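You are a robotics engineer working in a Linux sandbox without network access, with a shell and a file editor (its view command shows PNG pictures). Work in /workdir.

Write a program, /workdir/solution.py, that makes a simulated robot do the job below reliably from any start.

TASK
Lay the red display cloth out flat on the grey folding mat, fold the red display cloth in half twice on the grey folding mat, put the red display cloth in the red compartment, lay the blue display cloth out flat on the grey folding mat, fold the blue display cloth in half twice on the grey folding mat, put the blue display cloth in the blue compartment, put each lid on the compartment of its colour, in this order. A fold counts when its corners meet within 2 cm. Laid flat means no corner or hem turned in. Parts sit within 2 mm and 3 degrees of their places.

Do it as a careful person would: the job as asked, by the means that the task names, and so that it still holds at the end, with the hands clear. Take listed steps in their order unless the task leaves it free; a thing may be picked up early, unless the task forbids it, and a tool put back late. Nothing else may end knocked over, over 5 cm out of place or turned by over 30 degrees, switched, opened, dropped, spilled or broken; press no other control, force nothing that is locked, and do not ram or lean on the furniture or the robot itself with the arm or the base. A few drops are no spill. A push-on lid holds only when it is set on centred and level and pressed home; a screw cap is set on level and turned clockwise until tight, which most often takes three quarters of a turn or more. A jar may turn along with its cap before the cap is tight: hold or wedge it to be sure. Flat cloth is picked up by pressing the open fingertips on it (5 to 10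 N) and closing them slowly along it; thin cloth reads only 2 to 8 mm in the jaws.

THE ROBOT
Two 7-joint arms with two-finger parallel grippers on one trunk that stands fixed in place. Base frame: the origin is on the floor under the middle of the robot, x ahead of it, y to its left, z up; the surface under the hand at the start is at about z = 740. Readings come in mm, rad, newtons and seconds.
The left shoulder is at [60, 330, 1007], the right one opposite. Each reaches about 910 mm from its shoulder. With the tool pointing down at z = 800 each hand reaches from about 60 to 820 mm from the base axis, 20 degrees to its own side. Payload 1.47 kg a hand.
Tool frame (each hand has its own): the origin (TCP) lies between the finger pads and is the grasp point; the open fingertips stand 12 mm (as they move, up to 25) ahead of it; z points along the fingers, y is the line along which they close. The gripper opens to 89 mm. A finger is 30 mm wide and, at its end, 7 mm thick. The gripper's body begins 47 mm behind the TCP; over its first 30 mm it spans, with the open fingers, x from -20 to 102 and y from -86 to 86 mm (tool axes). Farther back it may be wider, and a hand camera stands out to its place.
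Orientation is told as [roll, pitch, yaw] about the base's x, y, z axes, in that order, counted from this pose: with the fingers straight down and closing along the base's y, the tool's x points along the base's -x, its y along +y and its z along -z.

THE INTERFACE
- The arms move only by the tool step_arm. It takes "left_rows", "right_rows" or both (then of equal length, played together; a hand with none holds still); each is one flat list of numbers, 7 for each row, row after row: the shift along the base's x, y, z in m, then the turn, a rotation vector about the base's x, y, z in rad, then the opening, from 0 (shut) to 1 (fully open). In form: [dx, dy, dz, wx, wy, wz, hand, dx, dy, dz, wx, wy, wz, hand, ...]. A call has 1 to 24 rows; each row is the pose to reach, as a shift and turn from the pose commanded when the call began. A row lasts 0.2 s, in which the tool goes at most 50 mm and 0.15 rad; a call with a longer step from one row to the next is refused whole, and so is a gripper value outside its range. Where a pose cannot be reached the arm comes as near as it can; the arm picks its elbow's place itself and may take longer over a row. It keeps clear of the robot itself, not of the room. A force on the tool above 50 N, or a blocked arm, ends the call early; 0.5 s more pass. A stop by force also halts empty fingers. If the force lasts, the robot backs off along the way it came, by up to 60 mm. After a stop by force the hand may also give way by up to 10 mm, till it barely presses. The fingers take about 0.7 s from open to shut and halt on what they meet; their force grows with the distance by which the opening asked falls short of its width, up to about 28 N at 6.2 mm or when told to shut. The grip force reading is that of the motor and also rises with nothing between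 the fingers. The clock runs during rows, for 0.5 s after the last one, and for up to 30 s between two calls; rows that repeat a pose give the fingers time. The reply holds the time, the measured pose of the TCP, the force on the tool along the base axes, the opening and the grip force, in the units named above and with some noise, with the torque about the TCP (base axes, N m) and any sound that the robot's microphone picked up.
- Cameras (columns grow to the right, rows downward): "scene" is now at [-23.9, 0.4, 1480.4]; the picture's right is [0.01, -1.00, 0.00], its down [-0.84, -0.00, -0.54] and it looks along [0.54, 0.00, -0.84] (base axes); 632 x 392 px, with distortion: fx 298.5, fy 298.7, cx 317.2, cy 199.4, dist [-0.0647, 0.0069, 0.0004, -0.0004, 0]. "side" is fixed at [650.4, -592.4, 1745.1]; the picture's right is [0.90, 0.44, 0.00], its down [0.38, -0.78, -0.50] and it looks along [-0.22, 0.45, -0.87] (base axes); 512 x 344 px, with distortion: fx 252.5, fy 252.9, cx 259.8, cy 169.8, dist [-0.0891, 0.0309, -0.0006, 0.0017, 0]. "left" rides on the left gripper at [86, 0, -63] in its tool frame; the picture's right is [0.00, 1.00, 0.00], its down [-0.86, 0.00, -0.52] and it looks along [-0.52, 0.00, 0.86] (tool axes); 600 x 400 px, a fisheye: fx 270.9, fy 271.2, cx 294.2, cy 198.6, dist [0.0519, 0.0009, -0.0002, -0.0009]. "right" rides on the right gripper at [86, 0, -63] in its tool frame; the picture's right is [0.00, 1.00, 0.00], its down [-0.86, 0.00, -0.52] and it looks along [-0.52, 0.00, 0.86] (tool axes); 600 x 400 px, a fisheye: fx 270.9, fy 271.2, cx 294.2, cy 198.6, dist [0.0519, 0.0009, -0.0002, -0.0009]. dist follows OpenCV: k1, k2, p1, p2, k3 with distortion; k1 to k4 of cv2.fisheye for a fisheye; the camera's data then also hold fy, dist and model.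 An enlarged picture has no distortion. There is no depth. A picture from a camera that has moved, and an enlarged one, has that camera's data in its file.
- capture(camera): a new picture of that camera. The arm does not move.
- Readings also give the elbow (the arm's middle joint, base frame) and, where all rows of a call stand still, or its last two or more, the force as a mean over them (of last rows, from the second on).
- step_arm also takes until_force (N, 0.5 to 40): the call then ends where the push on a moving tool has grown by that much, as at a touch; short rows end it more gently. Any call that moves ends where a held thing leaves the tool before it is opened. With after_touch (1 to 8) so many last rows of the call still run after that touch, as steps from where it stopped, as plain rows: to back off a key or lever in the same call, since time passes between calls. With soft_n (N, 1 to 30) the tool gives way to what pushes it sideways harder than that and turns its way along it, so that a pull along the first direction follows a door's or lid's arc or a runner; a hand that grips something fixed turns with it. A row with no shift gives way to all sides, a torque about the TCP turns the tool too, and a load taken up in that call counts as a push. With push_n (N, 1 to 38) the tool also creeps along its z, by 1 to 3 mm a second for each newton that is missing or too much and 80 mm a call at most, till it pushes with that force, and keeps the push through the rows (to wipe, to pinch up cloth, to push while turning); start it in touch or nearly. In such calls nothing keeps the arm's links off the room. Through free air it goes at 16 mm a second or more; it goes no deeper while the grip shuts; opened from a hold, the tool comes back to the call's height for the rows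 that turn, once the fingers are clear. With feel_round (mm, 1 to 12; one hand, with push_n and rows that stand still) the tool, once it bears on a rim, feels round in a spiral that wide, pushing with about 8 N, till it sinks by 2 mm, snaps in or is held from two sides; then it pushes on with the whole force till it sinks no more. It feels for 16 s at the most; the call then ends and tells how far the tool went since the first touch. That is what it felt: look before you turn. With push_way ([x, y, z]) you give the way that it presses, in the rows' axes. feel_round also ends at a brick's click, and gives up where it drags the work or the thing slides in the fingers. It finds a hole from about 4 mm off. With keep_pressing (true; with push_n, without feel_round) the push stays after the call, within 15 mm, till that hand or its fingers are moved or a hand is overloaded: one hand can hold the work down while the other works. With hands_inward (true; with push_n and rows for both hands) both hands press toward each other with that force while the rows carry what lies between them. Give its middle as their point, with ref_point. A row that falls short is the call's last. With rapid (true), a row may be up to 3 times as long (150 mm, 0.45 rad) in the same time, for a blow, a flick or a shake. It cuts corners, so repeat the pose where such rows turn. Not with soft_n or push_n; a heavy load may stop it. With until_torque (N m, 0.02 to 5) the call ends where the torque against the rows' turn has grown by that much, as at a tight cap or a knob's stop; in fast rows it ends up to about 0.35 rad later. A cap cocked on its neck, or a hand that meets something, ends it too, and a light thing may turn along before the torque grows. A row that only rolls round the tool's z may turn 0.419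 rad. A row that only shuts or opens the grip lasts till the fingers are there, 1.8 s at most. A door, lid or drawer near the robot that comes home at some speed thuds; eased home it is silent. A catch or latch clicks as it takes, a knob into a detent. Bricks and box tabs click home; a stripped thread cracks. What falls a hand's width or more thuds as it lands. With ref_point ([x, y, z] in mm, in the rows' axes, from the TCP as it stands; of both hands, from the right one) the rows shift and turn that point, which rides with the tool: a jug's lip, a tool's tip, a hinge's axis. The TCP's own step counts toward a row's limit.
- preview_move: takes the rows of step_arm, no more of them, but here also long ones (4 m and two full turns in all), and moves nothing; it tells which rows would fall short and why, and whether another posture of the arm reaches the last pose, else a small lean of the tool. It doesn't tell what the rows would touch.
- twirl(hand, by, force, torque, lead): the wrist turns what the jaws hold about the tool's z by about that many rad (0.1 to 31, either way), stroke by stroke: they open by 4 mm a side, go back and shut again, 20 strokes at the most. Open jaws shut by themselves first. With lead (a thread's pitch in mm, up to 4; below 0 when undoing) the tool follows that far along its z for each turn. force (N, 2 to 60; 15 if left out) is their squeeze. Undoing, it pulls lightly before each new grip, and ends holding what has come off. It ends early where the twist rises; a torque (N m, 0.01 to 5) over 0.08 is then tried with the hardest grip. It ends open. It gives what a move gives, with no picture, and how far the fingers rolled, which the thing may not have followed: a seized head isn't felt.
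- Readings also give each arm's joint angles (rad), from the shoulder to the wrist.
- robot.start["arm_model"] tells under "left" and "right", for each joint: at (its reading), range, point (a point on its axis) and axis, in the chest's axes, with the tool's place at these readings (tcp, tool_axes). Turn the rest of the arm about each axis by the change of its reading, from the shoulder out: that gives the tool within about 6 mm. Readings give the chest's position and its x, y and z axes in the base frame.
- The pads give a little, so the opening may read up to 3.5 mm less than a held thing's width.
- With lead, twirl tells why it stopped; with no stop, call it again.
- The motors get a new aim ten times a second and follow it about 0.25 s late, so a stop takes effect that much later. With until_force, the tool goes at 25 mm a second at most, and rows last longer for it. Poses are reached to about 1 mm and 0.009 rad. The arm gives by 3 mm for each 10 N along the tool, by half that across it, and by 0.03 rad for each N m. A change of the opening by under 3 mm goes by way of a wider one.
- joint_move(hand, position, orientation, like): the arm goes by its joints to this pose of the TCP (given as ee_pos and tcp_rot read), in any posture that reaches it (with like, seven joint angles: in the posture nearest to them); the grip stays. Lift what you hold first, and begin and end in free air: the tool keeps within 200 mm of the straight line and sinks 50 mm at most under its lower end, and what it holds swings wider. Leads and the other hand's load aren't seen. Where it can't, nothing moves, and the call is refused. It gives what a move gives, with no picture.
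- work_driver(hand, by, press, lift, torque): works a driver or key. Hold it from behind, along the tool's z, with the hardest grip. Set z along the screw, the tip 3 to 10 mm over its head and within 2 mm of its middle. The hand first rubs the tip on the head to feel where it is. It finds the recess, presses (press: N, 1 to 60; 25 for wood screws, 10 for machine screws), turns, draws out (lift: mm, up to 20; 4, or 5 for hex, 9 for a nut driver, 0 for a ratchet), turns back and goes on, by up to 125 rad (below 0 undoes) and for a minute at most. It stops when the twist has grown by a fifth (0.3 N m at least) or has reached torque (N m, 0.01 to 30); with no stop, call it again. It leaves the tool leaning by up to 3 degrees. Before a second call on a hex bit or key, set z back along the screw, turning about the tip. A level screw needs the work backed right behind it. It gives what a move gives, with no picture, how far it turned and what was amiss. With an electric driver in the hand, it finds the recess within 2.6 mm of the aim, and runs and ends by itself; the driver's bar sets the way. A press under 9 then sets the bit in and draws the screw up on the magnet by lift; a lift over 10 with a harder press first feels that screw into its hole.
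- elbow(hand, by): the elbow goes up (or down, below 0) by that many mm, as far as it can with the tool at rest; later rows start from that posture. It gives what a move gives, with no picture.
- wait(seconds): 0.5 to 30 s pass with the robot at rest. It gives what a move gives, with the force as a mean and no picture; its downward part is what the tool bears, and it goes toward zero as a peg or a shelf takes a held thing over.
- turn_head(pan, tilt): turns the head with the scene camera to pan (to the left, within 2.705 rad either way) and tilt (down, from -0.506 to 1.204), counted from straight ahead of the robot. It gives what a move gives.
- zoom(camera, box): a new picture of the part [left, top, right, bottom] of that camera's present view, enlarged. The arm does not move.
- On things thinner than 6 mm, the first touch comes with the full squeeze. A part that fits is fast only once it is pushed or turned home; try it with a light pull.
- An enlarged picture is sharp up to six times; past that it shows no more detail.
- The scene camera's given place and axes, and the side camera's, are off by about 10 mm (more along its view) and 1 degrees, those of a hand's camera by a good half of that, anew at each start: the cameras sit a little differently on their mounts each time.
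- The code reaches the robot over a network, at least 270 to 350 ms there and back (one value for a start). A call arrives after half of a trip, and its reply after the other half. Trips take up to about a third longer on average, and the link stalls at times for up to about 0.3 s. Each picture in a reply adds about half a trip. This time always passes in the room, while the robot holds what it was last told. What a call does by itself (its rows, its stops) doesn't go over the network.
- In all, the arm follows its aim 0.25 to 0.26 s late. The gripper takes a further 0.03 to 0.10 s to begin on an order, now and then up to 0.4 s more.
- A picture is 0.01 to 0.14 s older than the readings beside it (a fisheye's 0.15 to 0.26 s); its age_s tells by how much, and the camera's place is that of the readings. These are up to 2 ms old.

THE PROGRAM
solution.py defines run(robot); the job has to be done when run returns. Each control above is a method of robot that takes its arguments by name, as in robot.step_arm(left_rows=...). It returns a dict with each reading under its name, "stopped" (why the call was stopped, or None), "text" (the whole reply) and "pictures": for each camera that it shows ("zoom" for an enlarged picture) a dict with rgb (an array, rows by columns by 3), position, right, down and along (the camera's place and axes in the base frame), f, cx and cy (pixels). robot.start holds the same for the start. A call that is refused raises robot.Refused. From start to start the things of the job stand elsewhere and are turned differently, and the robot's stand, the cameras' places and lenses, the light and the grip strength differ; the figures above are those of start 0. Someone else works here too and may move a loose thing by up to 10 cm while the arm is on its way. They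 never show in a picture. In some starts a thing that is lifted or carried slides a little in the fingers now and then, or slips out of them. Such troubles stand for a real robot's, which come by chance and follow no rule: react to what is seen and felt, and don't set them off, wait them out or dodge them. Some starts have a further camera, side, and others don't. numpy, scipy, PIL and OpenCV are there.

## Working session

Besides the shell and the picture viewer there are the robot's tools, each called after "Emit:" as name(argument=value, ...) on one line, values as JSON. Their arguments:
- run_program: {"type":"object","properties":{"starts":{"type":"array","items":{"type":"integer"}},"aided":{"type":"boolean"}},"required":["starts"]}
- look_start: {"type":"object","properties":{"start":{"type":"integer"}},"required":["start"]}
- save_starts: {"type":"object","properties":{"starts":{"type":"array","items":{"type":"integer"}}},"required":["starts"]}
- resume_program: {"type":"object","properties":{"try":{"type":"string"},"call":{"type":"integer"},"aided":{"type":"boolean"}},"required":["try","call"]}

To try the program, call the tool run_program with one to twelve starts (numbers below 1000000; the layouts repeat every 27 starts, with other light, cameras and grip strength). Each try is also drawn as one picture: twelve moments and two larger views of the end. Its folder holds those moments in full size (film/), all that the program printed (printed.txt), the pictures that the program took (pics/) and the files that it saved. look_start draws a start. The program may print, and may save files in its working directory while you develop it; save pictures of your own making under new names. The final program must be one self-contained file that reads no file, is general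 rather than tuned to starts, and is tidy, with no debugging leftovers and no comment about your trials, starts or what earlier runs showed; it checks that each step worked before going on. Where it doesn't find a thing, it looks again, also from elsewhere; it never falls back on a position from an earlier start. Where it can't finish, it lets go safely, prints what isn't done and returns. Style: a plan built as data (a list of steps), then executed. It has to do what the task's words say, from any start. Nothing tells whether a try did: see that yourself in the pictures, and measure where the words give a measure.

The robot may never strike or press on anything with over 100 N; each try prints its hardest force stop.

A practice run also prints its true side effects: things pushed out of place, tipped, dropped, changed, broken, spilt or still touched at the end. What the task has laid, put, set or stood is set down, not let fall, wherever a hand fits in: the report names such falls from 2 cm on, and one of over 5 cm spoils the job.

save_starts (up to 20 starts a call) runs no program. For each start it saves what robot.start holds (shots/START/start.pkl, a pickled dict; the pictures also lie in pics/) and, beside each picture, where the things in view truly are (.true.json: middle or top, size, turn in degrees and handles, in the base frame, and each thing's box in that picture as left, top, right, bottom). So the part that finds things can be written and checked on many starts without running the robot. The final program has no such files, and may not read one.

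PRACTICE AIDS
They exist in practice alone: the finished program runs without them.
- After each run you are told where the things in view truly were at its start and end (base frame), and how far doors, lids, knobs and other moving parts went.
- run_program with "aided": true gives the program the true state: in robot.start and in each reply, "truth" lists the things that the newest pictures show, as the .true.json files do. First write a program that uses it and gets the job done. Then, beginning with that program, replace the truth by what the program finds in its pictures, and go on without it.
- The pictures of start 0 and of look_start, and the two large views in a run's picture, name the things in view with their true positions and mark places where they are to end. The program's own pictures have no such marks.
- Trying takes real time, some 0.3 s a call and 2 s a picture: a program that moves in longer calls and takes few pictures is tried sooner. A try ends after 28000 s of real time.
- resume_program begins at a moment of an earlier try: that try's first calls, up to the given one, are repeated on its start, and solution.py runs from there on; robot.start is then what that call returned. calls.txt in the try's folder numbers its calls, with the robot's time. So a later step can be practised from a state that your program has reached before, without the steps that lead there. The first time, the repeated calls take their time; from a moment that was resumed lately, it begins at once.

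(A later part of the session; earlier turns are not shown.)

View /workdir/pics/m.png

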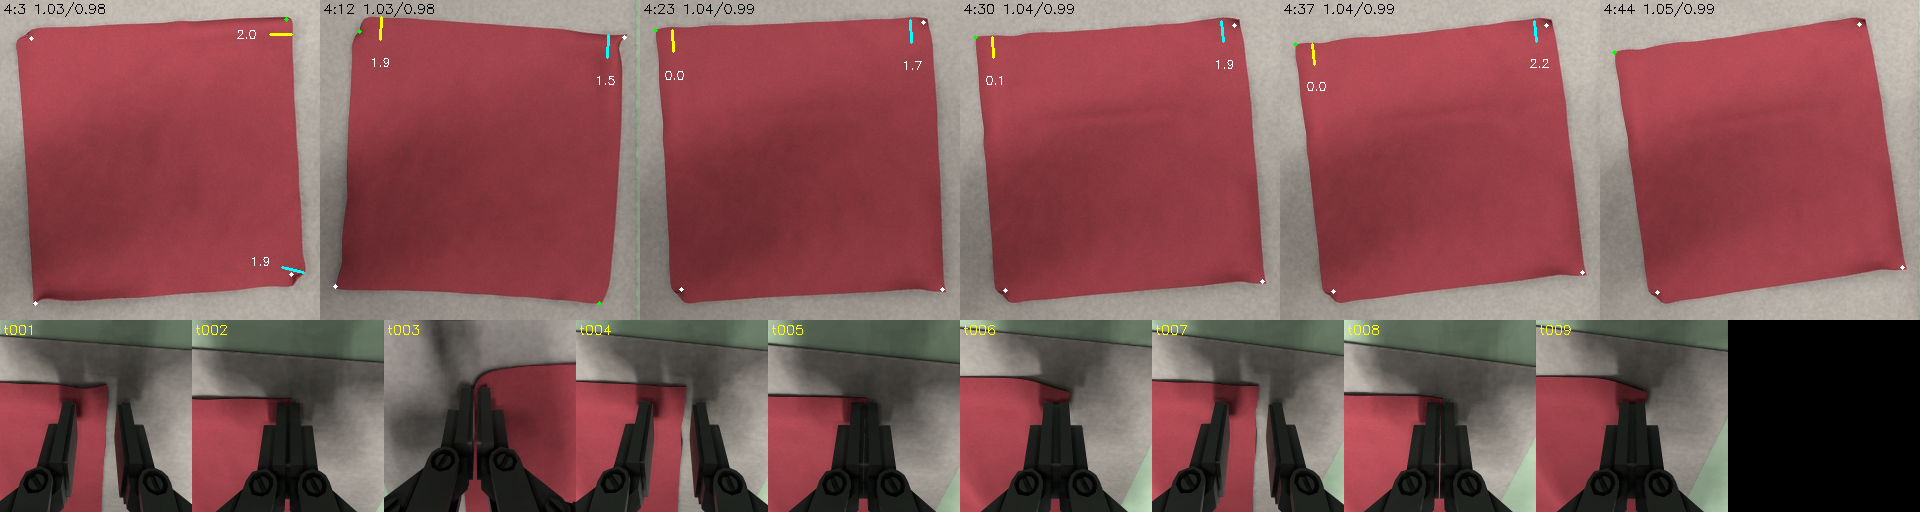

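```bash
cd /workdir; ls; ls dev; wc -l dev/head.py dev/motion.py dev/vision.py dev/cloth.py dev/job.py dev/plan.py; cat dev/head.py dev/motion.py
```

```text
__pycache__
build.sh
dev
dump.py
mont.py
pics
runs
shots
solution.py
start0
aim.py
cloth.py
ed.py
exp1.py
exp2.py
exp3.py
exp4.py
exp5.py
exp6.py
folds.py
head.py
job.py
job_008.py
lib0.py
looks.py
m.py
mkres.py
mock.py
motion.py
motion_old.py
peeks.sh
plan.py
res.py
sheet.py
show.sh
spy.py
stat1.py
t1.py
t2.py
t3.py
t4.py
vision.py
   71 dev/head.py
  226 dev/motion.py
  331 dev/vision.py
  110 dev/cloth.py
  503 dev/job.py
   35 dev/plan.py
 1276 total
"""Flattens, folds and boxes two display cloths, then puts the lids on their compartments.

Lengths are in mm and angles in rad, in the robot's base frame.
"""
from collections import Counter, namedtuple
from contextlib import suppress
from copy import copy
from itertools import combinations, permutations, product

import cv2
import numpy as np
from scipy.ndimage import gaussian_filter1d, minimum_filter1d
from scipy.optimize import least_squares
from scipy.spatial.distance import cdist
from scipy.spatial.transform import Rotation

# The things of the job
COLOURS = ("red", "blue")
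TABLE_Z = 740.0
MAT_SIZE, MAT_Z = (400.0, 330.0), TABLE_Z + 2
BOX_SIZE, BOX_FLOOR, BOX_TOP = (352.0, 176.0), TABLE_Z + 6, TABLE_Z + 44
COMPARTMENT_SIDE, COMPARTMENT_AT = 164.0, {"red": (-88.0, 0.0), "blue": (88.0, 0.0)}
INLAY_SIDE, LID_THICKNESS, PLUG_DEPTH = 149.0, 12.0, 6.0
CLOTH_SIDE = 250.0
CLEAR_Z = TABLE_Z + 95

# The robot
HANDS = ("left", "right")
SIDE = {"left": 1.0, "right": -1.0}
OTHER = {"left": "right", "right": "left", "red": "blue", "blue": "red"}
FULL_OPENING, FINGER_AHEAD, FINGER_WIDTH, FINGER_THICKNESS = 89.0, 26.0, 30.0, 7.0
CAMERA_AT = np.array([86.0, 0.0, -63.0])
CAMERA_AXES = np.array([[0.0, 1.0, 0.0], [-0.857, 0.0, -0.516], [-0.516, 0.0, 0.857]])
WRIST_BEHIND, WRIST_ASIDE, WRIST_REACH, WRIST_ROLL = 247.0, 76.0, 634.0, 2.55
NEAREST_REACH, WOUND_UP = 265.0, 0.7
HAND_BALLS = np.array([[0, 0, 5, 32], [0, 35, -55, 32], [0, -35, -55, 32], [0, 0, -110, 54], [0, 0, -165, 54],
                       [0, 0, -215, 54], [0, 0, -265, 62], [86, 0, -63, 26], [66, 0, -105, 24], [-62, 0, -150, 28]])
ROW_TIME, ROW_TURN, ROWS_PER_CALL = 0.2, 0.14, 24


class Setback(Exception):
    """A step did not work out."""


class Unfolded(Setback):
    """The cloth has lost its shape and has to be laid out anew."""


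def unit(v):
    v = np.asarray(v, float)
    return v / max(np.linalg.norm(v), 1e-9)


def distance(a, b):
    return float(np.linalg.norm(np.subtract(a, b)))


def heading(v):
    return float(np.arctan2(v[1], v[0]))


def towards(angle):
    return np.array([np.cos(angle), np.sin(angle)])


def across(v):
    return np.array([-v[1], v[0]])


def wrap(angle, period=2 * np.pi):
    return (angle + period / 2) % period - period / 2


# ---------------------------------------------------------------- moving

class Pose:
    """A hand's pose, told by its fingertips: xy is their middle and z their lowest point.

    facing is the bearing of the camera's side of the hand, counted on without wrapping; the fingers close across it.
    lean is the way the fingers point off the vertical, and its length is the angle.
    """

    def __init__(self, xy, z, facing, lean=(0.0, 0.0), opening=0.0):
        self.xy, self.z, self.facing = np.array(xy, float), float(z), float(facing)
        self.lean, self.opening = np.array(lean, float), float(opening)

    @staticmethod
    def of_tool(tcp, turn, near_facing, opening):
        fingers = turn.apply([0, 0, 1])
        lean = unit(fingers[:2]) * np.arccos(np.clip(-fingers[2], -1, 1))
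        facing = heading((Rotation.from_rotvec([-lean[1], lean[0], 0]) * turn).apply([1, 0, 0]))
        return Pose((0, 0), 0, near_facing + wrap(facing - near_facing), lean, opening).with_point_at(np.zeros(3), tcp)

    def but(self, **changes):
        return Pose(**{**vars(self), **changes})

    def shifted(self, xy=(0.0, 0.0), z=0.0):
        return self.but(xy=self.xy + xy, z=self.z + z)

    def blend(self, other, t):
        return Pose(**{name: value + t * (getattr(other, name) - value) for name, value in vars(self).items()})

    def turned(self, angle, about):
        turn = np.array([towards(angle), across(towards(angle))])
        return self.but(xy=about + (self.xy - about) @ turn, facing=self.facing + angle, lean=self.lean @ turn)

    def with_point_at(self, tool_point, place):
        shift = place - self.tcp - self.rotation.apply(tool_point)
        return self.shifted(shift[:2], shift[2])

    @property
    def rotation(self):
        return Rotation.from_rotvec([self.lean[1], -self.lean[0], 0]) * Rotation.from_euler("xz", [np.pi, self.facing])

    @property
    def tcp(self):
        axes = self.rotation.as_matrix()
        dip = np.abs(axes[2, :2]) @ [FINGER_WIDTH / 2, min(self.opening, 45) / 2 + FINGER_THICKNESS]
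        return np.array([*self.xy, self.z + dip]) - FINGER_AHEAD * axes[:, 2]


def each(poses, change):
    return {hand: change(pose) for hand, pose in poses.items()}


class Arms:
    """Moves the two hands through waypoints, each a dict of poses by hand, and keeps them apart."""

    def __init__(self, robot):
        self.robot = robot
        self.reading = robot.start
        chest = np.array(robot.start["chest position"])
        self.shoulder = {hand: chest + robot.start["arm_model"][hand]["point"][0] for hand in HANDS}
        self.height_error = dict.fromkeys(HANDS, 0.0)
        self.pose = {}
        for hand in HANDS:
            roll = SIDE[hand] * self.reading[hand + "_joint angles"][6]
            self.pose[hand] = self.measured(hand, self.bearing(hand, self.reading[hand + "_ee_pos"][:2]) + roll)

    def bearing(self, hand, xy):
        return heading(xy - self.shoulder[hand][:2])

    def range_to(self, hand, xy):
        return distance(xy, self.shoulder[hand][:2])

    def width(self, hand):
        return self.reading[hand + "_grip_width"]

    def force(self, hand):
        return np.array(self.reading[hand + "_ft_force"])

    def tool_frame(self, hand):
        turn = Rotation.from_euler("xyz", self.reading[hand + "_tcp_rot"]) * Rotation.from_euler("y", np.pi)
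        return np.array(self.reading[hand + "_ee_pos"], float), turn

    def measured(self, hand, near_facing=None, opening=None):
        near_facing = self.pose[hand].facing if near_facing is None else near_facing
        pose = Pose.of_tool(*self.tool_frame(hand), near_facing, self.width(hand) if opening is None else opening)
        return pose.shifted(z=-self.height_error[hand])

    def take_bearings(self, hands):
        """Counts further moves from where the hands really are, which takes out the arms' sag."""
        for hand in hands:
            self.pose[hand] = self.measured(hand, opening=self.pose[hand].opening)

    def overreach(self, hand, pose):
        fingers = pose.rotation.apply([0, 0, 1])
        arm = pose.tcp - WRIST_BEHIND * fingers - self.shoulder[hand]
        along = arm @ fingers
        return np.hypot(along, np.linalg.norm(arm - along * fingers) - WRIST_ASIDE) - WRIST_REACH

    def reachable(self, hand, pose):
        """The pose, leaning outward as much as the arm needs to get there."""
        outward = towards(self.bearing(hand, pose.xy))
        for _ in range(12):
            missing = self.overreach(hand, pose)
            if missing <= 1:
                return pose
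            pose = pose.but(lean=pose.lean + min(missing / 270, 0.2) * outward)
        raise Setback(f"the {hand} hand cannot reach {np.round(pose.tcp)}")

    def can_face(self, hand, pose):
        return abs(pose.facing - self.bearing(hand, pose.xy)) <= WRIST_ROLL

    def clearance(self, poses):
        """The gap between the two hands with their cameras, wrists and forearms."""
        middles = []
        for hand in HANDS:
            balls = poses[hand].tcp + poses[hand].rotation.apply(HAND_BALLS[:, :3])
            wrist = poses[hand].tcp + poses[hand].rotation.apply([0, 0, -WRIST_BEHIND])
            home = unit((self.shoulder[hand] - wrist) * [1, 1, 0])
            middles.append(np.vstack([balls, wrist + np.outer([76, 150], home)]))
        radii = np.r_[HAND_BALLS[:, 3], 60, 60]
        return (cdist(*middles) - radii - radii[:, None]).min()

    def rows(self, waypoints, speed=240.0, least_rows=1):
        rows = [self.pose]
        for waypoint in waypoints:
            waypoint, fewest = waypoint if isinstance(waypoint, tuple) else (waypoint, least_rows)
            last = rows[-1]
            goal = {hand: self.reachable(hand, pose) for hand, pose in waypoint.items()}
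            count = max(fewest, *(distance(pose.tcp, last[hand].tcp) / (speed * ROW_TIME) for hand, pose in goal.items()),
                        *(np.hypot(pose.facing - last[hand].facing, distance(pose.lean, last[hand].lean)) / ROW_TURN
                          for hand, pose in goal.items()))
            for count in int(np.ceil(count)) + np.array([0, 1, 2, 4, 8, 16]):
                leg = [{**last, **{hand: self.reachable(hand, last[hand].blend(pose, (k + 1) / count))
                                   for hand, pose in goal.items()}} for k in range(count)]
                if all((b[hand].rotation * a[hand].rotation.inv()).magnitude() < 0.149 and distance(a[hand].tcp, b[hand].tcp) < 49.9
                       for a, b in zip([last] + leg, leg) for hand in goal):
                    break
            rows += leg
        return rows[1:]

    def keeps_apart(self, rows):
        return min(map(self.clearance, rows), default=0) >= min(0, self.clearance(self.pose) - 2)

    def play(self, rows, **options):
        """Sends rows to the robot. Returns why they ended early, or None."""
        hands = [hand for hand in HANDS if any(row[hand] is not self.pose[hand] for row in rows)]
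        for first in range(0, len(rows), ROWS_PER_CALL):
            part = rows[first:first + ROWS_PER_CALL]
            numbers = {hand + "_rows": [number for row in part for number in self.numbers(hand, row[hand])] for hand in hands}
            self.reading = self.robot.step_arm(**numbers, **options)
            trouble = self.reading["stopped"] or ("out of reach" if "out of reach" in self.reading["text"] else None)
            self.pose = dict(part[-1])
            if trouble or "push_n" in options:
                for hand in hands:
                    self.pose[hand] = self.measured(hand, part[len(part) // 2][hand].facing, part[-1][hand].opening)
            if trouble:
                return trouble
        return None

    def numbers(self, hand, pose):
        start = self.pose[hand]
        turn = (pose.rotation * start.rotation.inv()).as_rotvec()
        return [float(number) for number in (*(pose.tcp - start.tcp) / 1000, *turn, np.clip(pose.opening / FULL_OPENING, 0, 1))]

    def attempt(self, *waypoints, speed=240.0, least_rows=1, **options):
        """A move that may be stopped. Returns why it was, or None."""
        rows = self.rows(waypoints, speed, least_rows)
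        if not self.keeps_apart(rows):
            raise Setback("the hands would meet")
        return self.play(rows, **options)

    def move(self, *waypoints, **options):
        trouble = self.attempt(*waypoints, **options)
        if trouble:
            raise Setback(f"a move ended early: {trouble}")

    def unwind(self, hand):
        """Brings the elbow back over the arm's line if the joints have wound up. The hand ends where it is."""
        joints, pose = self.reading[hand + "_joint angles"], self.pose[hand]
        if abs(joints[2]) > WOUND_UP or abs(joints[4]) > 2 * WOUND_UP or joints[5] < 0:
            bearing = self.bearing(hand, pose.xy - WRIST_BEHIND * pose.lean)
            like = np.array([-SIDE[hand] * bearing, 0, 0, joints[3], 0, 1.2, SIDE[hand] * (pose.facing - bearing)])
            angles = (pose.rotation * Rotation.from_euler("y", -np.pi)).as_euler("xyz")
            with suppress(self.robot.Refused):
                self.reading = self.robot.joint_move(hand=hand, position=pose.tcp.tolist(), orientation=angles.tolist(), like=like.tolist())
                if self.reading["stopped"]:
                    self.take_bearings([hand])

    def travel(self, goals):
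        """Takes hands to their goals above everything on the table, and round each other if need be."""
        for hand in goals:
            if self.pose[hand].opening > 0 and self.pose[hand].z > CLEAR_Z + 80 > goals[hand].z:
                self.unwind(hand)
        risen = {hand: self.pose[hand].but(z=max(self.pose[hand].z, CLEAR_Z)) for hand in goals}
        above = each(goals, lambda pose: pose.but(z=max(pose.z, CLEAR_Z)))
        for apart in (0, 50, 100, 160):
            detour = [{hand: pose.shifted((0, SIDE[hand] * apart)) for hand, pose in poses.items()} for poses in (risen, above)]
            rows = self.rows([risen, *detour, above, goals], least_rows=0)
            if self.keeps_apart(rows):
                trouble = self.play(rows)
                if trouble:
                    raise Setback(f"a move ended early: {trouble}")
                return
        raise Setback("the hands would meet")

    def aside(self, hand, xy):
        """A pose that leaves the room over xy to the other hand. What the hand holds stays level in it."""
        pose = self.pose[hand]
        place = np.array([np.clip(xy[0], 400, 480), SIDE[hand] * np.clip(SIDE[hand] * xy[1] + 400, 200, 680)])
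        if pose.opening == 0:
            return pose.but(xy=place, z=TABLE_Z + 200)
        bearing = self.bearing(hand, place)
        return Pose(place, TABLE_Z + 200, np.clip(pose.facing, bearing - 2, bearing + 2), opening=FULL_OPENING)

    def vantage(self, hand, xy, height, facing, offset=(0.0, 0.0)):
        """A pose with the camera aimed at xy from as nearly above xy + offset as the arm allows, clear of the fingers."""
        outward = towards(self.bearing(hand, xy))
        for short in sorted(range(-240, 500, 20), key=abs):
            slant = short * outward - offset
            lean = 0.28 * towards(facing) + unit(slant) * np.arctan2(np.linalg.norm(slant), height)
            pose = Pose(xy, 0, facing, lean, FULL_OPENING).with_point_at(CAMERA_AT, lifted(xy - slant, TABLE_Z + height))
            if self.overreach(hand, pose) <= -10 and self.range_to(hand, pose.xy - WRIST_BEHIND * lean) >= NEAREST_REACH:
                return pose
        raise Setback(f"the {hand} hand cannot look at {np.round(xy)}")
```

```bash
cd /workdir; cat dev/job.py
```

```text
# ---------------------------------------------------------------- the steps

HEAD_TURNS = ((0.0, 0.0), (0.45, 0.0), (-0.45, 0.0), (0.0, -0.3))
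PINCH_PRESS, EMPTY_WIDTH, PROPPED_WIDTH = 3.0, 0.6, 6.8
FOLD_RISE, FOLD_FALL = ((0.1, 36), (0.3, 72), (0.5, 84)), ((0.65, 76), (0.85, 46), (0.97, 20))
FLATTEN_ROUNDS = 12
SEATED_Z = BOX_TOP + LID_THICKNESS - PLUG_DEPTH
LID_NUDGES = ((0, 0), (0, 0), (1, 1), (-1, -1), (1, -1), (-1, 1))


class Job:
    """The steps of the plan. Each one checks its result and raises Setback if that isn't right."""

    def __init__(self, robot):
        self.robot = robot
        self.arms = Arms(robot)
        self.eyes = Eyes(robot, self.arms)
        self.mat = self.box = self.work = self.cloth = self.view = self.lid_taken_at = None
        self.cloth_outline = {}

    # Finding things

    def head_views(self, xy):
        """Views from the head, the first one aimed at xy and the others round it."""
        for pan, tilt in HEAD_TURNS:
            aim = np.array([heading(xy) + pan, min(np.arctan2(740, np.linalg.norm(xy)), 1.15) + tilt])
            if distance(aim, self.arms.reading["head pan, tilt"]) > 0.1:
                self.arms.reading = self.robot.turn_head(pan=float(aim[0]), tilt=float(aim[1]))
            yield self.eyes.look("scene")

    def overviews(self, xy, hand):
        """Wide views of the table round xy: from the head, from the hand, then from the head again as it turns."""
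        from_head = self.head_views(self.mat.xy)
        yield next(from_head)
        for facing in (-0.8, 0.8):
            yield self.look_down(xy, hand=hand, height=450, facing=self.arms.bearing(hand, xy) + facing)
        yield from from_head

    def look_down(self, xy, radius=None, hand=None, height=410, facing=None, offset=(0.0, 0.0)):
        arms = self.arms
        hand = hand or min(HANDS, key=lambda hand: arms.range_to(hand, xy))
        if facing is None:
            facing = np.clip(arms.pose[hand].facing, arms.bearing(hand, xy) - 1.8, arms.bearing(hand, xy) + 1.8)
        arms.travel({hand: arms.vantage(hand, xy, height, facing, offset), OTHER[hand]: arms.aside(OTHER[hand], xy)})
        return self.eyes.look(hand, ring(xy, radius) if radius else None)

    def survey(self):
        """Finds the mat and uses it to true up the cameras and the fingertips' height."""
        arms = self.arms
        ahead = np.array([540.0, 0.0])
        arms.travel({hand: arms.aside(hand, ahead).shifted(z=100) for hand in HANDS})
        for view in self.head_views(ahead):
            mat = find_mat(view)
            if mat:
                break
        else:
            raise Setback("the mat is not to be seen")
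        pictures = [("scene", self.eyes.look("scene", ring(mat.xy, 290)).picture)]
        for hand in HANDS:
            bearing = arms.bearing(hand, mat.xy)
            for facing in bearing + np.sign(arms.pose[hand].facing - bearing) * np.array([2.0, 0.0, -2.0]):
                pictures.append((hand, self.look_down(mat.xy, 260, hand, 390, facing, 150 * towards(facing)).picture))
        self.mat, seen = self.eyes.calibrate(pictures, mat)
        if min(seen) < 0.3:
            raise Setback("the cameras do not agree about the mat")
        self.work = Spot(*self.mat.at(np.clip(self.mat.local((480, 0)), (-65, -10), (45, 5))), self.mat.yaw)
        hover = {hand: Pose(self.work.at((-60, SIDE[hand] * 95)), MAT_Z + 12, SIDE[hand] * 1.4, opening=30) for hand in HANDS}
        arms.travel(hover)
        for hand, pose in hover.items():
            if not arms.attempt({hand: pose.shifted(z=-24)}, speed=8, until_force=3):
                raise Setback("the mat was not felt")
            arms.height_error[hand] += arms.pose[hand].z - MAT_Z
            arms.take_bearings([hand])
            arms.move({hand: pose})
        self.see_box()

    def search_cloth(self, colour):
        self.clear_view(self.mat.xy)
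        for view in self.overviews(self.mat.at((0, 250)), "left"):
            found = {each_colour: find_cloth(view, each_colour, self.mat.xy, 600, 3) for each_colour in COLOURS}
            self.cloth_outline.update({name: outline for name, outline in found.items() if outline is not None})
            if found[colour] is not None:
                return found[colour].mean(axis=0)
        raise Setback(f"the {colour} cloth is not to be seen")

    def see_cloth(self, colour, near=None, radius=215):
        """Looks at the cloth from above, and searches for it if it is not wholly within the radius."""
        for _ in range(4):
            near = self.search_cloth(colour) if near is None else near
            view = self.look_down(near, radius)
            outline = find_cloth(view, colour, near, radius + 20, 1)
            if outline is not None and np.linalg.norm(outline - near, axis=1).max() < radius:
                self.cloth_outline[colour], self.cloth, self.view = outline, Cloth(outline), view
                return self.cloth
            near, radius = None if outline is None else enclosing(outline)[0].xy, 230
        raise Setback(f"the {colour} cloth is not to be seen as a whole")

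    def see_box(self, hand="right"):
        """Measures the box from above, and searches for it if it is not where it was."""
        for _ in range(3):
            if self.box is None:
                self.clear_view(self.mat.at((0, -200)))
                sights = (find_box(view, self.mat.xy) for view in self.overviews(self.mat.at((0, -280)), hand))
                self.box = next((box for box, seen in sights if seen > 0.55), None)
            if self.box:
                view = self.look_down(self.box.xy, 230, hand, 380, self.facing_along(hand, self.box.xy, self.box.yaw + np.pi / 2))
                box, seen = BOX.fit(view, self.box)
                self.box = box if seen > 0.65 else None
            if self.box:
                return view
        raise Setback("the box is not to be seen")

    def box_stands(self):
        """Whether the head still sees the box where it was measured."""
        box, seen = BOX.fit(self.eyes.look("scene", ring(self.box.xy, 230)), self.box, (10, 4))
        return seen > 0.3 and distance(box.xy, self.box.xy) < 5 and abs(box.yaw - self.box.yaw) < 0.03

    def clear_view(self, xy):
        self.arms.travel({hand: self.arms.aside(hand, xy).shifted(z=130) for hand in HANDS})

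    def facing_along(self, hand, xy, direction):
        bearing = self.arms.bearing(hand, xy)
        options = [facing for facing in direction + np.pi * np.arange(-3, 4) if abs(facing - bearing) < WRIST_ROLL - 0.3]
        return min(options, key=lambda facing: abs(facing - self.arms.pose[hand].facing))

    # Handling cloth

    def ground(self, xy):
        return MAT_Z if (np.abs(self.mat.local(xy)) < MAT.size / 2 + 22).all() else TABLE_Z

    def astride(self, grip, facing):
        """The pose with one finger on the cloth and the other beside its hem."""
        depth, margin, _, tilt = grip.pinch
        xy = grip.xy + grip.inward * (depth - margin) / 2
        facing += wrap(heading(grip.inward) + np.pi / 2 - facing, np.pi)
        return Pose(xy, self.ground(xy), facing, tilt * grip.inward, depth + margin)

    def effort(self, hand, pose):
        """How awkward a pose on the table is for the arm; infinite if it is too much so."""
        over = self.arms.overreach(hand, pose)
        room = 20 + 25 * np.abs(self.box.axes @ across(towards(pose.facing)))
        fits = (over < 150 and self.arms.range_to(hand, pose.xy) > NEAREST_REACH and self.arms.can_face(hand, pose)
                and (np.abs(self.box.local(pose.xy)) > BOX.size / 2 + room).any())
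        return max(over, 0) / 40 if fits else np.inf

    def deal_out(self, grips):
        """Gives the grips to the hands. Returns the grips and poses by hand, or None if the arms can't take them."""
        options = []
        if len(grips) == 1:
            for hand, extra in (("left", 0), ("right", 4)):
                pose = self.astride(grips[0], self.facing_along(hand, grips[0].xy, heading(grips[0].inward) + np.pi / 2))
                options.append((self.effort(hand, pose) + extra, {hand: grips[0]}, {hand: pose}))
        for (left, right), cameras_out in product(permutations(grips, 2), product((1, -1), repeat=2)):
            turn = wrap(heading(left.xy - right.xy) - np.pi / 2)
            dealt = {"left": left, "right": right}
            poses = {hand: self.astride(dealt[hand], turn + out * SIDE[hand] * np.pi / 2) for hand, out in zip(HANDS, cameras_out)}
            if abs(turn) < 2.0 and self.arms.clearance(poses) > 14:
                options.append((abs(turn) - 0.3 * sum(cameras_out) + sum(map(self.effort, poses, poses.values())), dealt, poses))
        effort, *best = min(options, key=lambda option: option[0], default=(np.inf,))
        return best if effort < np.inf else None

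    def pinch(self, grips, poses):
        """Presses the fingers down astride the hem, closes them slowly and lifts it a little."""
        arms = self.arms
        others = {OTHER[hand]: arms.aside(OTHER[hand], pose.xy) for hand, pose in poses.items()}
        arms.travel({**others, **each(poses, lambda pose: pose.shifted(z=14))})
        arms.take_bearings(poses)
        pressed = each(poses, lambda pose: pose.shifted(z=-PINCH_PRESS))
        met = {hand: pose.shifted(grips[hand].inward * pose.opening * (grips[hand].pinch.meet - 0.5)).but(opening=3.3)
               for hand, pose in pressed.items()}
        shut = each(met, lambda pose: pose.but(opening=0).shifted(z=1))
        stopped = arms.attempt((pressed, 4), (met, 7), (each(met, lambda pose: pose.shifted(z=0.5)), 2), (shut, 2))
        for shift in (3, 6, -3):
            propped = {hand: pose.shifted(grips[hand].inward * shift) for hand, pose in met.items() if arms.width(hand) > PROPPED_WIDTH}
            if stopped or propped:
                shut.update(each(propped, lambda pose: pose.but(opening=0)))
                stopped = arms.attempt(({**shut, **each(propped, lambda pose: pose.but(opening=17).shifted(z=1))}, 3), (shut, 4))
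        arms.move({hand: pose.shifted(grips[hand].inward * 6, 22) for hand, pose in shut.items()}, speed=80)
        self.check_holding(poses)

    def check_holding(self, hands):
        if min(map(self.arms.width, hands)) < EMPTY_WIDTH:
            raise Setback("the cloth is not in the fingers")

    def release(self, hands, away):
        """Opens the fingers a little and draws them off the hem."""
        self.check_holding(hands)
        opened = {hand: self.arms.pose[hand].shifted(3 * away).but(opening=16) for hand in hands}
        self.arms.move((opened, 3), (each(opened, lambda pose: pose.shifted(8 * away, 40)), 3))

    def smooth(self, corners, layers):
        """Pins the cloth with one finger and strokes a corner flat with the other. corners tells its number by hand."""
        arms, pinned, stroked = self.arms, {}, {}
        for hand, number in corners.items():
            corner = self.cloth.point(self.cloth.corners()[number])
            outward = unit(np.sign(corner - self.cloth.middle))
            facing = self.facing_along(hand, corner, heading(outward) + np.pi / 2) if len(corners) == 1 else SIDE[hand] * np.pi / 2
            facing += wrap(heading(outward) + np.pi / 2 - facing, np.pi)
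            pinned[hand] = Pose(corner - 44 * outward, MAT_Z + 1.2 * layers - 1.5, facing, opening=4)
            stroked[hand] = pinned[hand].shifted(25 * outward, -1.5).but(opening=54)
        others = {OTHER[hand]: arms.aside(OTHER[hand], pose.xy) for hand, pose in pinned.items()}
        arms.travel({**others, **each(pinned, lambda pose: pose.shifted(z=30))})
        arms.take_bearings(pinned)
        arms.move((pinned, 4), (stroked, 7))
        arms.move((each(stroked, lambda pose: pose.shifted(z=40)), 2))

    def let_go(self):
        """Sets down whatever the hands still hold, a lid where it came from and cloth on the mat, and opens them."""
        arms = self.arms
        holding = {hand: pose for hand, pose in arms.pose.items() if pose.opening == 0 and arms.width(hand) >= EMPTY_WIDTH}
        with suppress(Setback, self.robot.Refused):
            if holding and self.lid_taken_at:
                arms.travel({"right": self.lid_taken_at.shifted(z=15)})
                arms.attempt({"right": self.lid_taken_at.shifted(z=-2)}, speed=20, until_force=4)
            elif holding:
                inward = self.mat.axes[1] * max(0, -110 - min(self.mat.local(pose.xy)[1] for pose in holding.values()))
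                if inward.any():
                    arms.travel(each(arms.pose, lambda pose: pose.shifted(inward).but(z=max(pose.z, CLEAR_Z))))
                arms.attempt(each(holding, lambda pose: pose.shifted(inward).but(z=MAT_Z + 12)), speed=120)
        self.lid_taken_at = None
        arms.attempt(each(arms.pose, lambda pose: pose.but(opening=max(pose.opening, 40)).shifted(z=4)), least_rows=3)

    # Laying out flat

    def lay_flat(self, colour):
        """Hangs the cloth from ever better grips and drags it down on the mat till it lies flat."""
        near, let_go, spreads = None, [], []
        for done in range(FLATTEN_ROUNDS):
            cloth = self.see_cloth(colour, near)
            if self.in_the_way(OTHER[colour]):
                self.pull_aside(OTHER[colour])
                cloth = self.see_cloth(colour)
            if cloth.lies_flat(0.02 if done > 7 else 0.0) and self.on_mat(cloth):
                return
            stalled = len(spreads) > 2 and cloth.spread < min(spreads[-2] + 0.05, 0.85)
            options = cloth.hem_pairs(let_go) if cloth.spread > (0.4 if spreads else 0.52) and not stalled else []
            options += cloth.head_and_tail_pairs(let_go) if len(let_go) == 1 else []
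            grips, poses = self.first_to_suit(options + cloth.single_grips(let_go))
            try:
                spreads = spreads + [cloth.spread] if len(grips) == 2 else []
                self.pinch(grips, poses)
                near, let_go = self.spread_out() if len(grips) == 2 else self.drag_out(colour, *grips)
            except Setback as setback:
                print(f"Trying again: {setback}.")
                near = np.mean([self.arms.pose[hand].xy for hand in grips] + [cloth.middle], axis=0)
                let_go = [grip.xy for grip in grips.values()] * 2
                self.let_go()
        raise Setback(f"the {colour} cloth does not come flat")

    def first_to_suit(self, options):
        for dealt in filter(None, map(self.deal_out, options)):
            return dealt
        raise Setback("the cloth lies out of reach")

    def in_the_way(self, colour):
        """Whether the last look showed a cloth that is still to be done on the middle of the mat."""
        top = TopView(self.view, self.work.at((10, 0)), 145, MAT_Z, 3)
        return colour in self.cloth_outline and any(True for _ in top.patches(colour, 300))

    def pull_aside(self, colour):
        cloth = self.see_cloth(colour)
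        grips, poses = self.first_to_suit(sorted(cloth.single_grips([]), key=lambda option: -option[0].xy[1]))
        self.pinch(grips, poses)
        for hand in grips:
            held = self.arms.pose[hand].but(lean=(0, 0))
            goal = held.but(xy=self.work.at((110, 420 if hand == "left" else 200)), z=MAT_Z + 12)
            self.arms.move({hand: held.shifted(z=60)}, {hand: goal.shifted(z=60), OTHER[hand]: self.arms.aside(OTHER[hand], goal.xy)},
                           {hand: goal})
        self.let_go()

    def on_mat(self, cloth):
        """Whether the cloth lies on the mat, and squarely enough before the robot to be folded."""
        turn = wrap(enclosing(cloth.outline)[0].yaw - self.work.yaw, np.pi / 2)
        return (np.abs(self.mat.local(cloth.outline)) < MAT.size / 2).all() and abs(turn) < 0.3 and distance(cloth.middle, self.work.xy) < 60

    def drag_out(self, colour, hand):
        """Hangs the cloth from one hand and trails it across the mat. Returns its middle and where it was let go."""
        def crowding(lane):
            other = self.cloth_outline.get(OTHER[colour])
            room = np.inf if other is None else cdist(np.linspace(*lane, 9), other).min()
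            return max(0, 120 - room) + max(0, self.arms.range_to(hand, lane[1]) - 680) + max(0, 330 - self.arms.range_to(hand, lane[0]))

        side = SIDE[hand]
        start, end = min(((self.mat.at((a, 65 + side * 195)), self.mat.at((b, 65 - side * 160)))
                          for a in (-60, -100, -140, -20, 20) for b in (-40, -90, -140)), key=crowding)
        way = unit(end - start)
        held = self.arms.pose[hand].but(lean=(0, 0))
        hanging = held.but(xy=start, z=MAT_Z + 1.5 * CLOTH_SIDE, facing=self.facing_along(hand, (start + end) / 2, heading(way) + np.pi / 2))
        self.arms.move({hand: held.shifted(z=120)},
                       {hand: held.blend(hanging, 0.4).but(z=hanging.z), OTHER[hand]: self.arms.aside(OTHER[hand], end)},
                       {hand: hanging})
        self.check_holding([hand])
        self.arms.move({hand: hanging.but(xy=start + 15 * way, z=hanging.z - 60)},
                       {hand: hanging.but(xy=end, z=MAT_Z + 8)}, speed=220)
        self.release([hand], way)
        return end - 0.6 * CLOTH_SIDE * way, [end + 15 * way]

    def spread_out(self):
        """Stretches the cloth between the hands and trails it toward the robot. Returns as drag_out does."""
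        arms, work = self.arms, self.work
        held = dict(arms.pose)
        middle, gap = (held["left"].xy + held["right"].xy) / 2, held["left"].xy - held["right"].xy
        turn, span, aside = wrap(work.yaw + np.pi / 2 - heading(gap)), np.linalg.norm(gap) - 8, 0.0
        facings = {hand: pose.facing + turn + wrap(work.yaw + np.pi / 2 - pose.facing - turn, np.pi) for hand, pose in held.items()}

        def abreast(ahead, height):
            return {hand: Pose(work.at((ahead, aside + SIDE[hand] * span / 2)), MAT_Z + height, facings[hand]) for hand in HANDS}

        def swung(t):
            frame = Spot(*(middle + t * (work.xy - middle)), work.yaw - (1 - t) * turn)
            return {hand: held[hand].blend(pose, t).but(xy=frame.at((0, SIDE[hand] * span / 2)), z=pose.z - 200 * (1 - t) ** 2)
                    for hand, pose in abreast(0, 280).items()}

        arms.move(*map(swung, np.linspace(0, 1, 6)))
        self.check_holding(HANDS)
        span = 1.45 * CLOTH_SIDE
        arms.attempt(abreast(0, 280), speed=22, until_force=2.5)
        self.check_holding(HANDS)
        span = distance(arms.pose["left"].xy, arms.pose["right"].xy) - 8
        end, aside = 15 - CLOTH_SIDE / 2, max(0.0, span - CLOTH_SIDE) / 2
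        arms.move(abreast(10, 280), abreast(end + 300, 275), abreast(end + 285, 225), abreast(end + 55, 40), abreast(end, 15), speed=200)
        self.release(HANDS, -work.axes[0])
        return work.at((-15, aside)), [work.at((end - 15, aside + SIDE[hand] * (span / 2 + 15))) for hand in HANDS]

    # Folding

    def fold_over(self, colour, grips, poses, corners, flap, height):
        """Pinches a hem and carries it in an arc onto the opposite corners, which are measured again on the way.

        corners tells by hand which one it holds and which one it aims at. flap is the length of hem in the fingers.
        """
        arms = self.arms
        self.pinch(grips, poses)
        held = {hand: arms.pose[hand].but(lean=(0, 0)) for hand in poses}
        way = unit(sum(grip.inward for grip in grips.values()))

        beside = {hand: across(way) * ((grips[hand].xy - own) @ across(way)) - flap * way for hand, (own, _) in corners.items()}
        goals = {hand: aim + beside[hand] for hand, (_, aim) in corners.items()}

        def arc(stations):
            return [{hand: pose.but(xy=pose.xy + t * (goals[hand] - pose.xy), z=MAT_Z + z) for hand, pose in held.items()}
                    for t, z in stations]

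        arms.move(*arc(FOLD_RISE), speed=150)
        self.check_holding(poses)
        for hand, (_, aim) in corners.items():
            goals[hand] = find_corner(self.eyes.look(hand), colour, aim - 12 * way, unit(np.sign(aim - self.cloth.middle))) + beside[hand]
        arms.move(*arc(FOLD_FALL), speed=150)
        arms.take_bearings(poses)
        arms.move(*arc([(1.0, height)]), least_rows=2)
        self.release(poses, way)

    def fold(self, colour, move, is_ready, is_folded):
        """Makes the folding move, again if it left the cloth as it was."""
        for _ in range(3):
            near = self.cloth.middle
            try:
                move(colour, *self.cloth.point(self.cloth.corners()))
            except Setback as setback:
                print(f"Trying again: {setback}.")
                self.let_go()
            if is_folded(self.see_cloth(colour, near)):
                return
            if not is_ready(self.cloth):
                break
        raise Unfolded(f"the corners of the {colour} cloth do not meet")

    def fold_once(self, colour):
        self.fold(colour, self.bring_far_hem_near, lambda cloth: cloth.lies_flat(0.03), Cloth.lies_halved)

    def fold_again(self, colour):
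        self.fold(colour, self.bring_right_side_left, Cloth.lies_halved, Cloth.lies_quartered)

    def bring_far_hem_near(self, colour, near_right, far_right, far_left, near_left):
        hem = unit(far_left - far_right)
        grips = {"left": Grip(far_left - 15 * hem, across(hem)), "right": Grip(far_right + 15 * hem, across(hem))}
        poses = {hand: self.astride(grip, SIDE[hand] * np.pi / 2) for hand, grip in grips.items()}
        self.fold_over(colour, grips, poses, {"left": (far_left, near_left), "right": (far_right, near_right)}, 16, 11)

    def bring_right_side_left(self, colour, near_right, far_right, far_left, near_left):
        hand = min(HANDS, key=lambda hand: self.arms.range_to(hand, self.cloth.middle))
        grip = Grip(near_right + 0.38 * (far_right - near_right), across(unit(far_right - near_right)), TWO_LAYERS)
        self.fold_over(colour, {hand: grip}, {hand: self.astride(grip, 0)}, {hand: (far_right, far_left)}, 16, 14)

    # Putting away

    def compartment(self, colour):
        return Spot(*self.box.at(COMPARTMENT_AT[colour]), self.box.yaw)

    def stow(self, colour):
        """Takes the folded cloth by its spine and trails it in over the compartment's wall."""
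        arms, hand = self.arms, "right"
        self.see_box()
        if not self.see_cloth(colour, self.cloth.middle, 130).lies_quartered():
            raise Unfolded(f"the {colour} cloth is no longer folded")
        near_right, far_right, _, _ = self.cloth.point(self.cloth.corners())
        grip = Grip((near_right + far_right) / 2, across(unit(far_right - near_right)), FOUR_LAYERS)
        self.pinch({hand: grip}, {hand: self.astride(grip, 0)})

        def over(aside, z):
            goal = self.compartment(colour)
            return {hand: Pose(goal.at((0, aside)), z, wrap(goal.yaw, np.pi), 0.1 * goal.axes[1])}

        arms.move({hand: arms.pose[hand].but(z=MAT_Z + 130)}, over(150, MAT_Z + 130), speed=150)
        if not self.box_stands():
            self.see_box("left")
            arms.travel({"left": arms.aside("left", self.mat.xy), **over(150, MAT_Z + 130)})
        self.check_holding([hand])
        arms.move(over(80, BOX_TOP + 70), over(10, BOX_TOP + 25), over(-40, BOX_FLOOR + 10), speed=100)
        self.check_holding([hand])
        opened = arms.pose[hand].but(opening=28).shifted(-4 * self.box.axes[1])
        arms.move({hand: opened}, {hand: opened.shifted(z=60)}, least_rows=3)
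        self.cloth_outline.pop(colour)
        self.see_box()

    # Lids

    def see_lid(self, colour):
        for view in self.overviews(self.box.at((0, -200)), "right"):
            lid = find_lid(view, colour, self.box.at((0, -150)), TABLE_Z + LID_THICKNESS)
            if lid:
                view = self.look_down(lid.xy, 190, "right", 300, self.arms.bearing("right", lid.xy))
                lid = find_lid(view, colour, lid.xy, np.clip(lid.z, TABLE_Z + LID_THICKNESS, BOX_TOP))
            if lid:
                return lid
        raise Setback(f"the {colour} lid is not to be seen")

    def take_lid(self, lid):
        """Grips the lid by its knob, after a last look that it is still there, and lifts it. Returns it as lifted."""
        arms, hand = self.arms, "right"
        high = arms.reachable(hand, Pose(lid.xy, CLEAR_Z + 10, arms.bearing(hand, lid.xy), opening=60))
        arms.travel({hand: high.but(z=lid.z + 35)})
        close = lid.fit(self.eyes.look(hand))
        if close.seen < 0.4 or distance(close.middle, lid.middle) > 12:
            raise Setback(f"the {lid.colour} lid has moved")
        arms.take_bearings([hand])
        grasp = high.but(xy=close.xy, z=close.z + 2.5 + 30 * close.tilt, opening=45)
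        self.lid_taken_at = grasp.but(opening=0)
        arms.move(({hand: grasp}, 4), ({hand: grasp.but(opening=18).shifted(z=0.4)}, 4), {hand: self.lid_taken_at})
        if arms.width(hand) < 12:
            raise Setback(f"the {lid.colour} lid's knob was missed")
        return self.carry_lid(close, close.moved((0, 0, 12), Rotation.identity()), speed=40)

    def carry_lid(self, lid, *goals, **options):
        """Moves the hand so that the lid in it goes through the goals. Returns where the lid then should be."""
        arms, hand = self.arms, "right"
        arms.take_bearings([hand])
        start, waypoints = arms.pose[hand], []
        for goal in goals:
            turn = goal.turn * lid.turn.inv()
            waypoints.append({hand: Pose.of_tool(goal.middle + turn.apply(start.tcp - lid.middle), turn * start.rotation, start.facing, 0)})
        trouble = arms.attempt(*waypoints, **options)
        if arms.width(hand) < 12 or (trouble and "until_force" not in options):
            raise Setback(f"the {lid.colour} lid was not carried: {trouble}")
        end = arms.measured(hand)
        turn = end.rotation * start.rotation.inv()
        return lid.moved(end.tcp + turn.apply(lid.middle - start.tcp) - lid.middle, turn)

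    def seat_lid(self, lid):
        """Lines the held lid up just over its compartment and presses it home."""
        def over_seat(height, nudge=(0, 0)):
            yaw = lid.yaw + wrap(self.box.yaw - lid.yaw, np.pi / 2)
            return Lid.level(lid.colour, Spot(*self.compartment(lid.colour).at(nudge), yaw), SEATED_Z + height)

        for nudge in LID_NUDGES:
            lid = self.carry_lid(lid, lid.moved((0, 0, SEATED_Z + 45 - lid.z), Rotation.identity()), over_seat(45), speed=130)
            if not self.box_stands():
                back = dict(self.arms.pose)
                self.see_box("left")
                self.arms.travel(back)
                lid = self.carry_lid(lid.fit(self.eyes.look("right")), over_seat(45), speed=130)
            goal = over_seat(PLUG_DEPTH + 3, nudge)
            for _ in range(5):
                lid = lid.fit(self.eyes.look("right"))
                if distance(lid.xy, goal.xy) < 0.5 and abs(lid.z - goal.z) < 2 and (goal.turn * lid.turn.inv()).magnitude() < 0.012:
                    break
                lid = self.carry_lid(lid, goal, speed=40)
            lid = self.carry_lid(lid, over_seat(-6, nudge), speed=8, until_force=8).fit(self.eyes.look("right"))
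            if lid.z < SEATED_Z + 2 and lid.tilt < 0.02:
                return
        raise Setback(f"the {lid.colour} lid does not go home")

    def lid_is_on(self, colour, view):
        seat = Lid.level(colour, self.compartment(colour), SEATED_Z)
        lid = seat.fit(view)
        return (lid.seen > 0.7 and distance(lid.xy, seat.xy) < 1.9 and -6 < lid.z - seat.z < 2
                and (lid.turn * seat.turn.inv()).magnitude() < 0.025)

    def put_lid(self, colour):
        if self.lid_is_on(colour, self.see_box()):
            return
        self.seat_lid(self.take_lid(self.see_lid(colour)))
        opened = self.arms.pose["right"].but(opening=45).shifted(z=0.5)
        self.arms.move(({"right": opened}, 4), ({"right": opened.shifted(z=40)}, 3))
        self.lid_taken_at = None
        if not self.lid_is_on(colour, self.see_box()):
            raise Setback(f"the {colour} lid does not sit right")

    def withdraw(self):
        """Lifts the open hands clear of everything."""
        self.arms.attempt(each(self.arms.pose, lambda pose: pose.but(z=max(pose.z, TABLE_Z + 200))))
```

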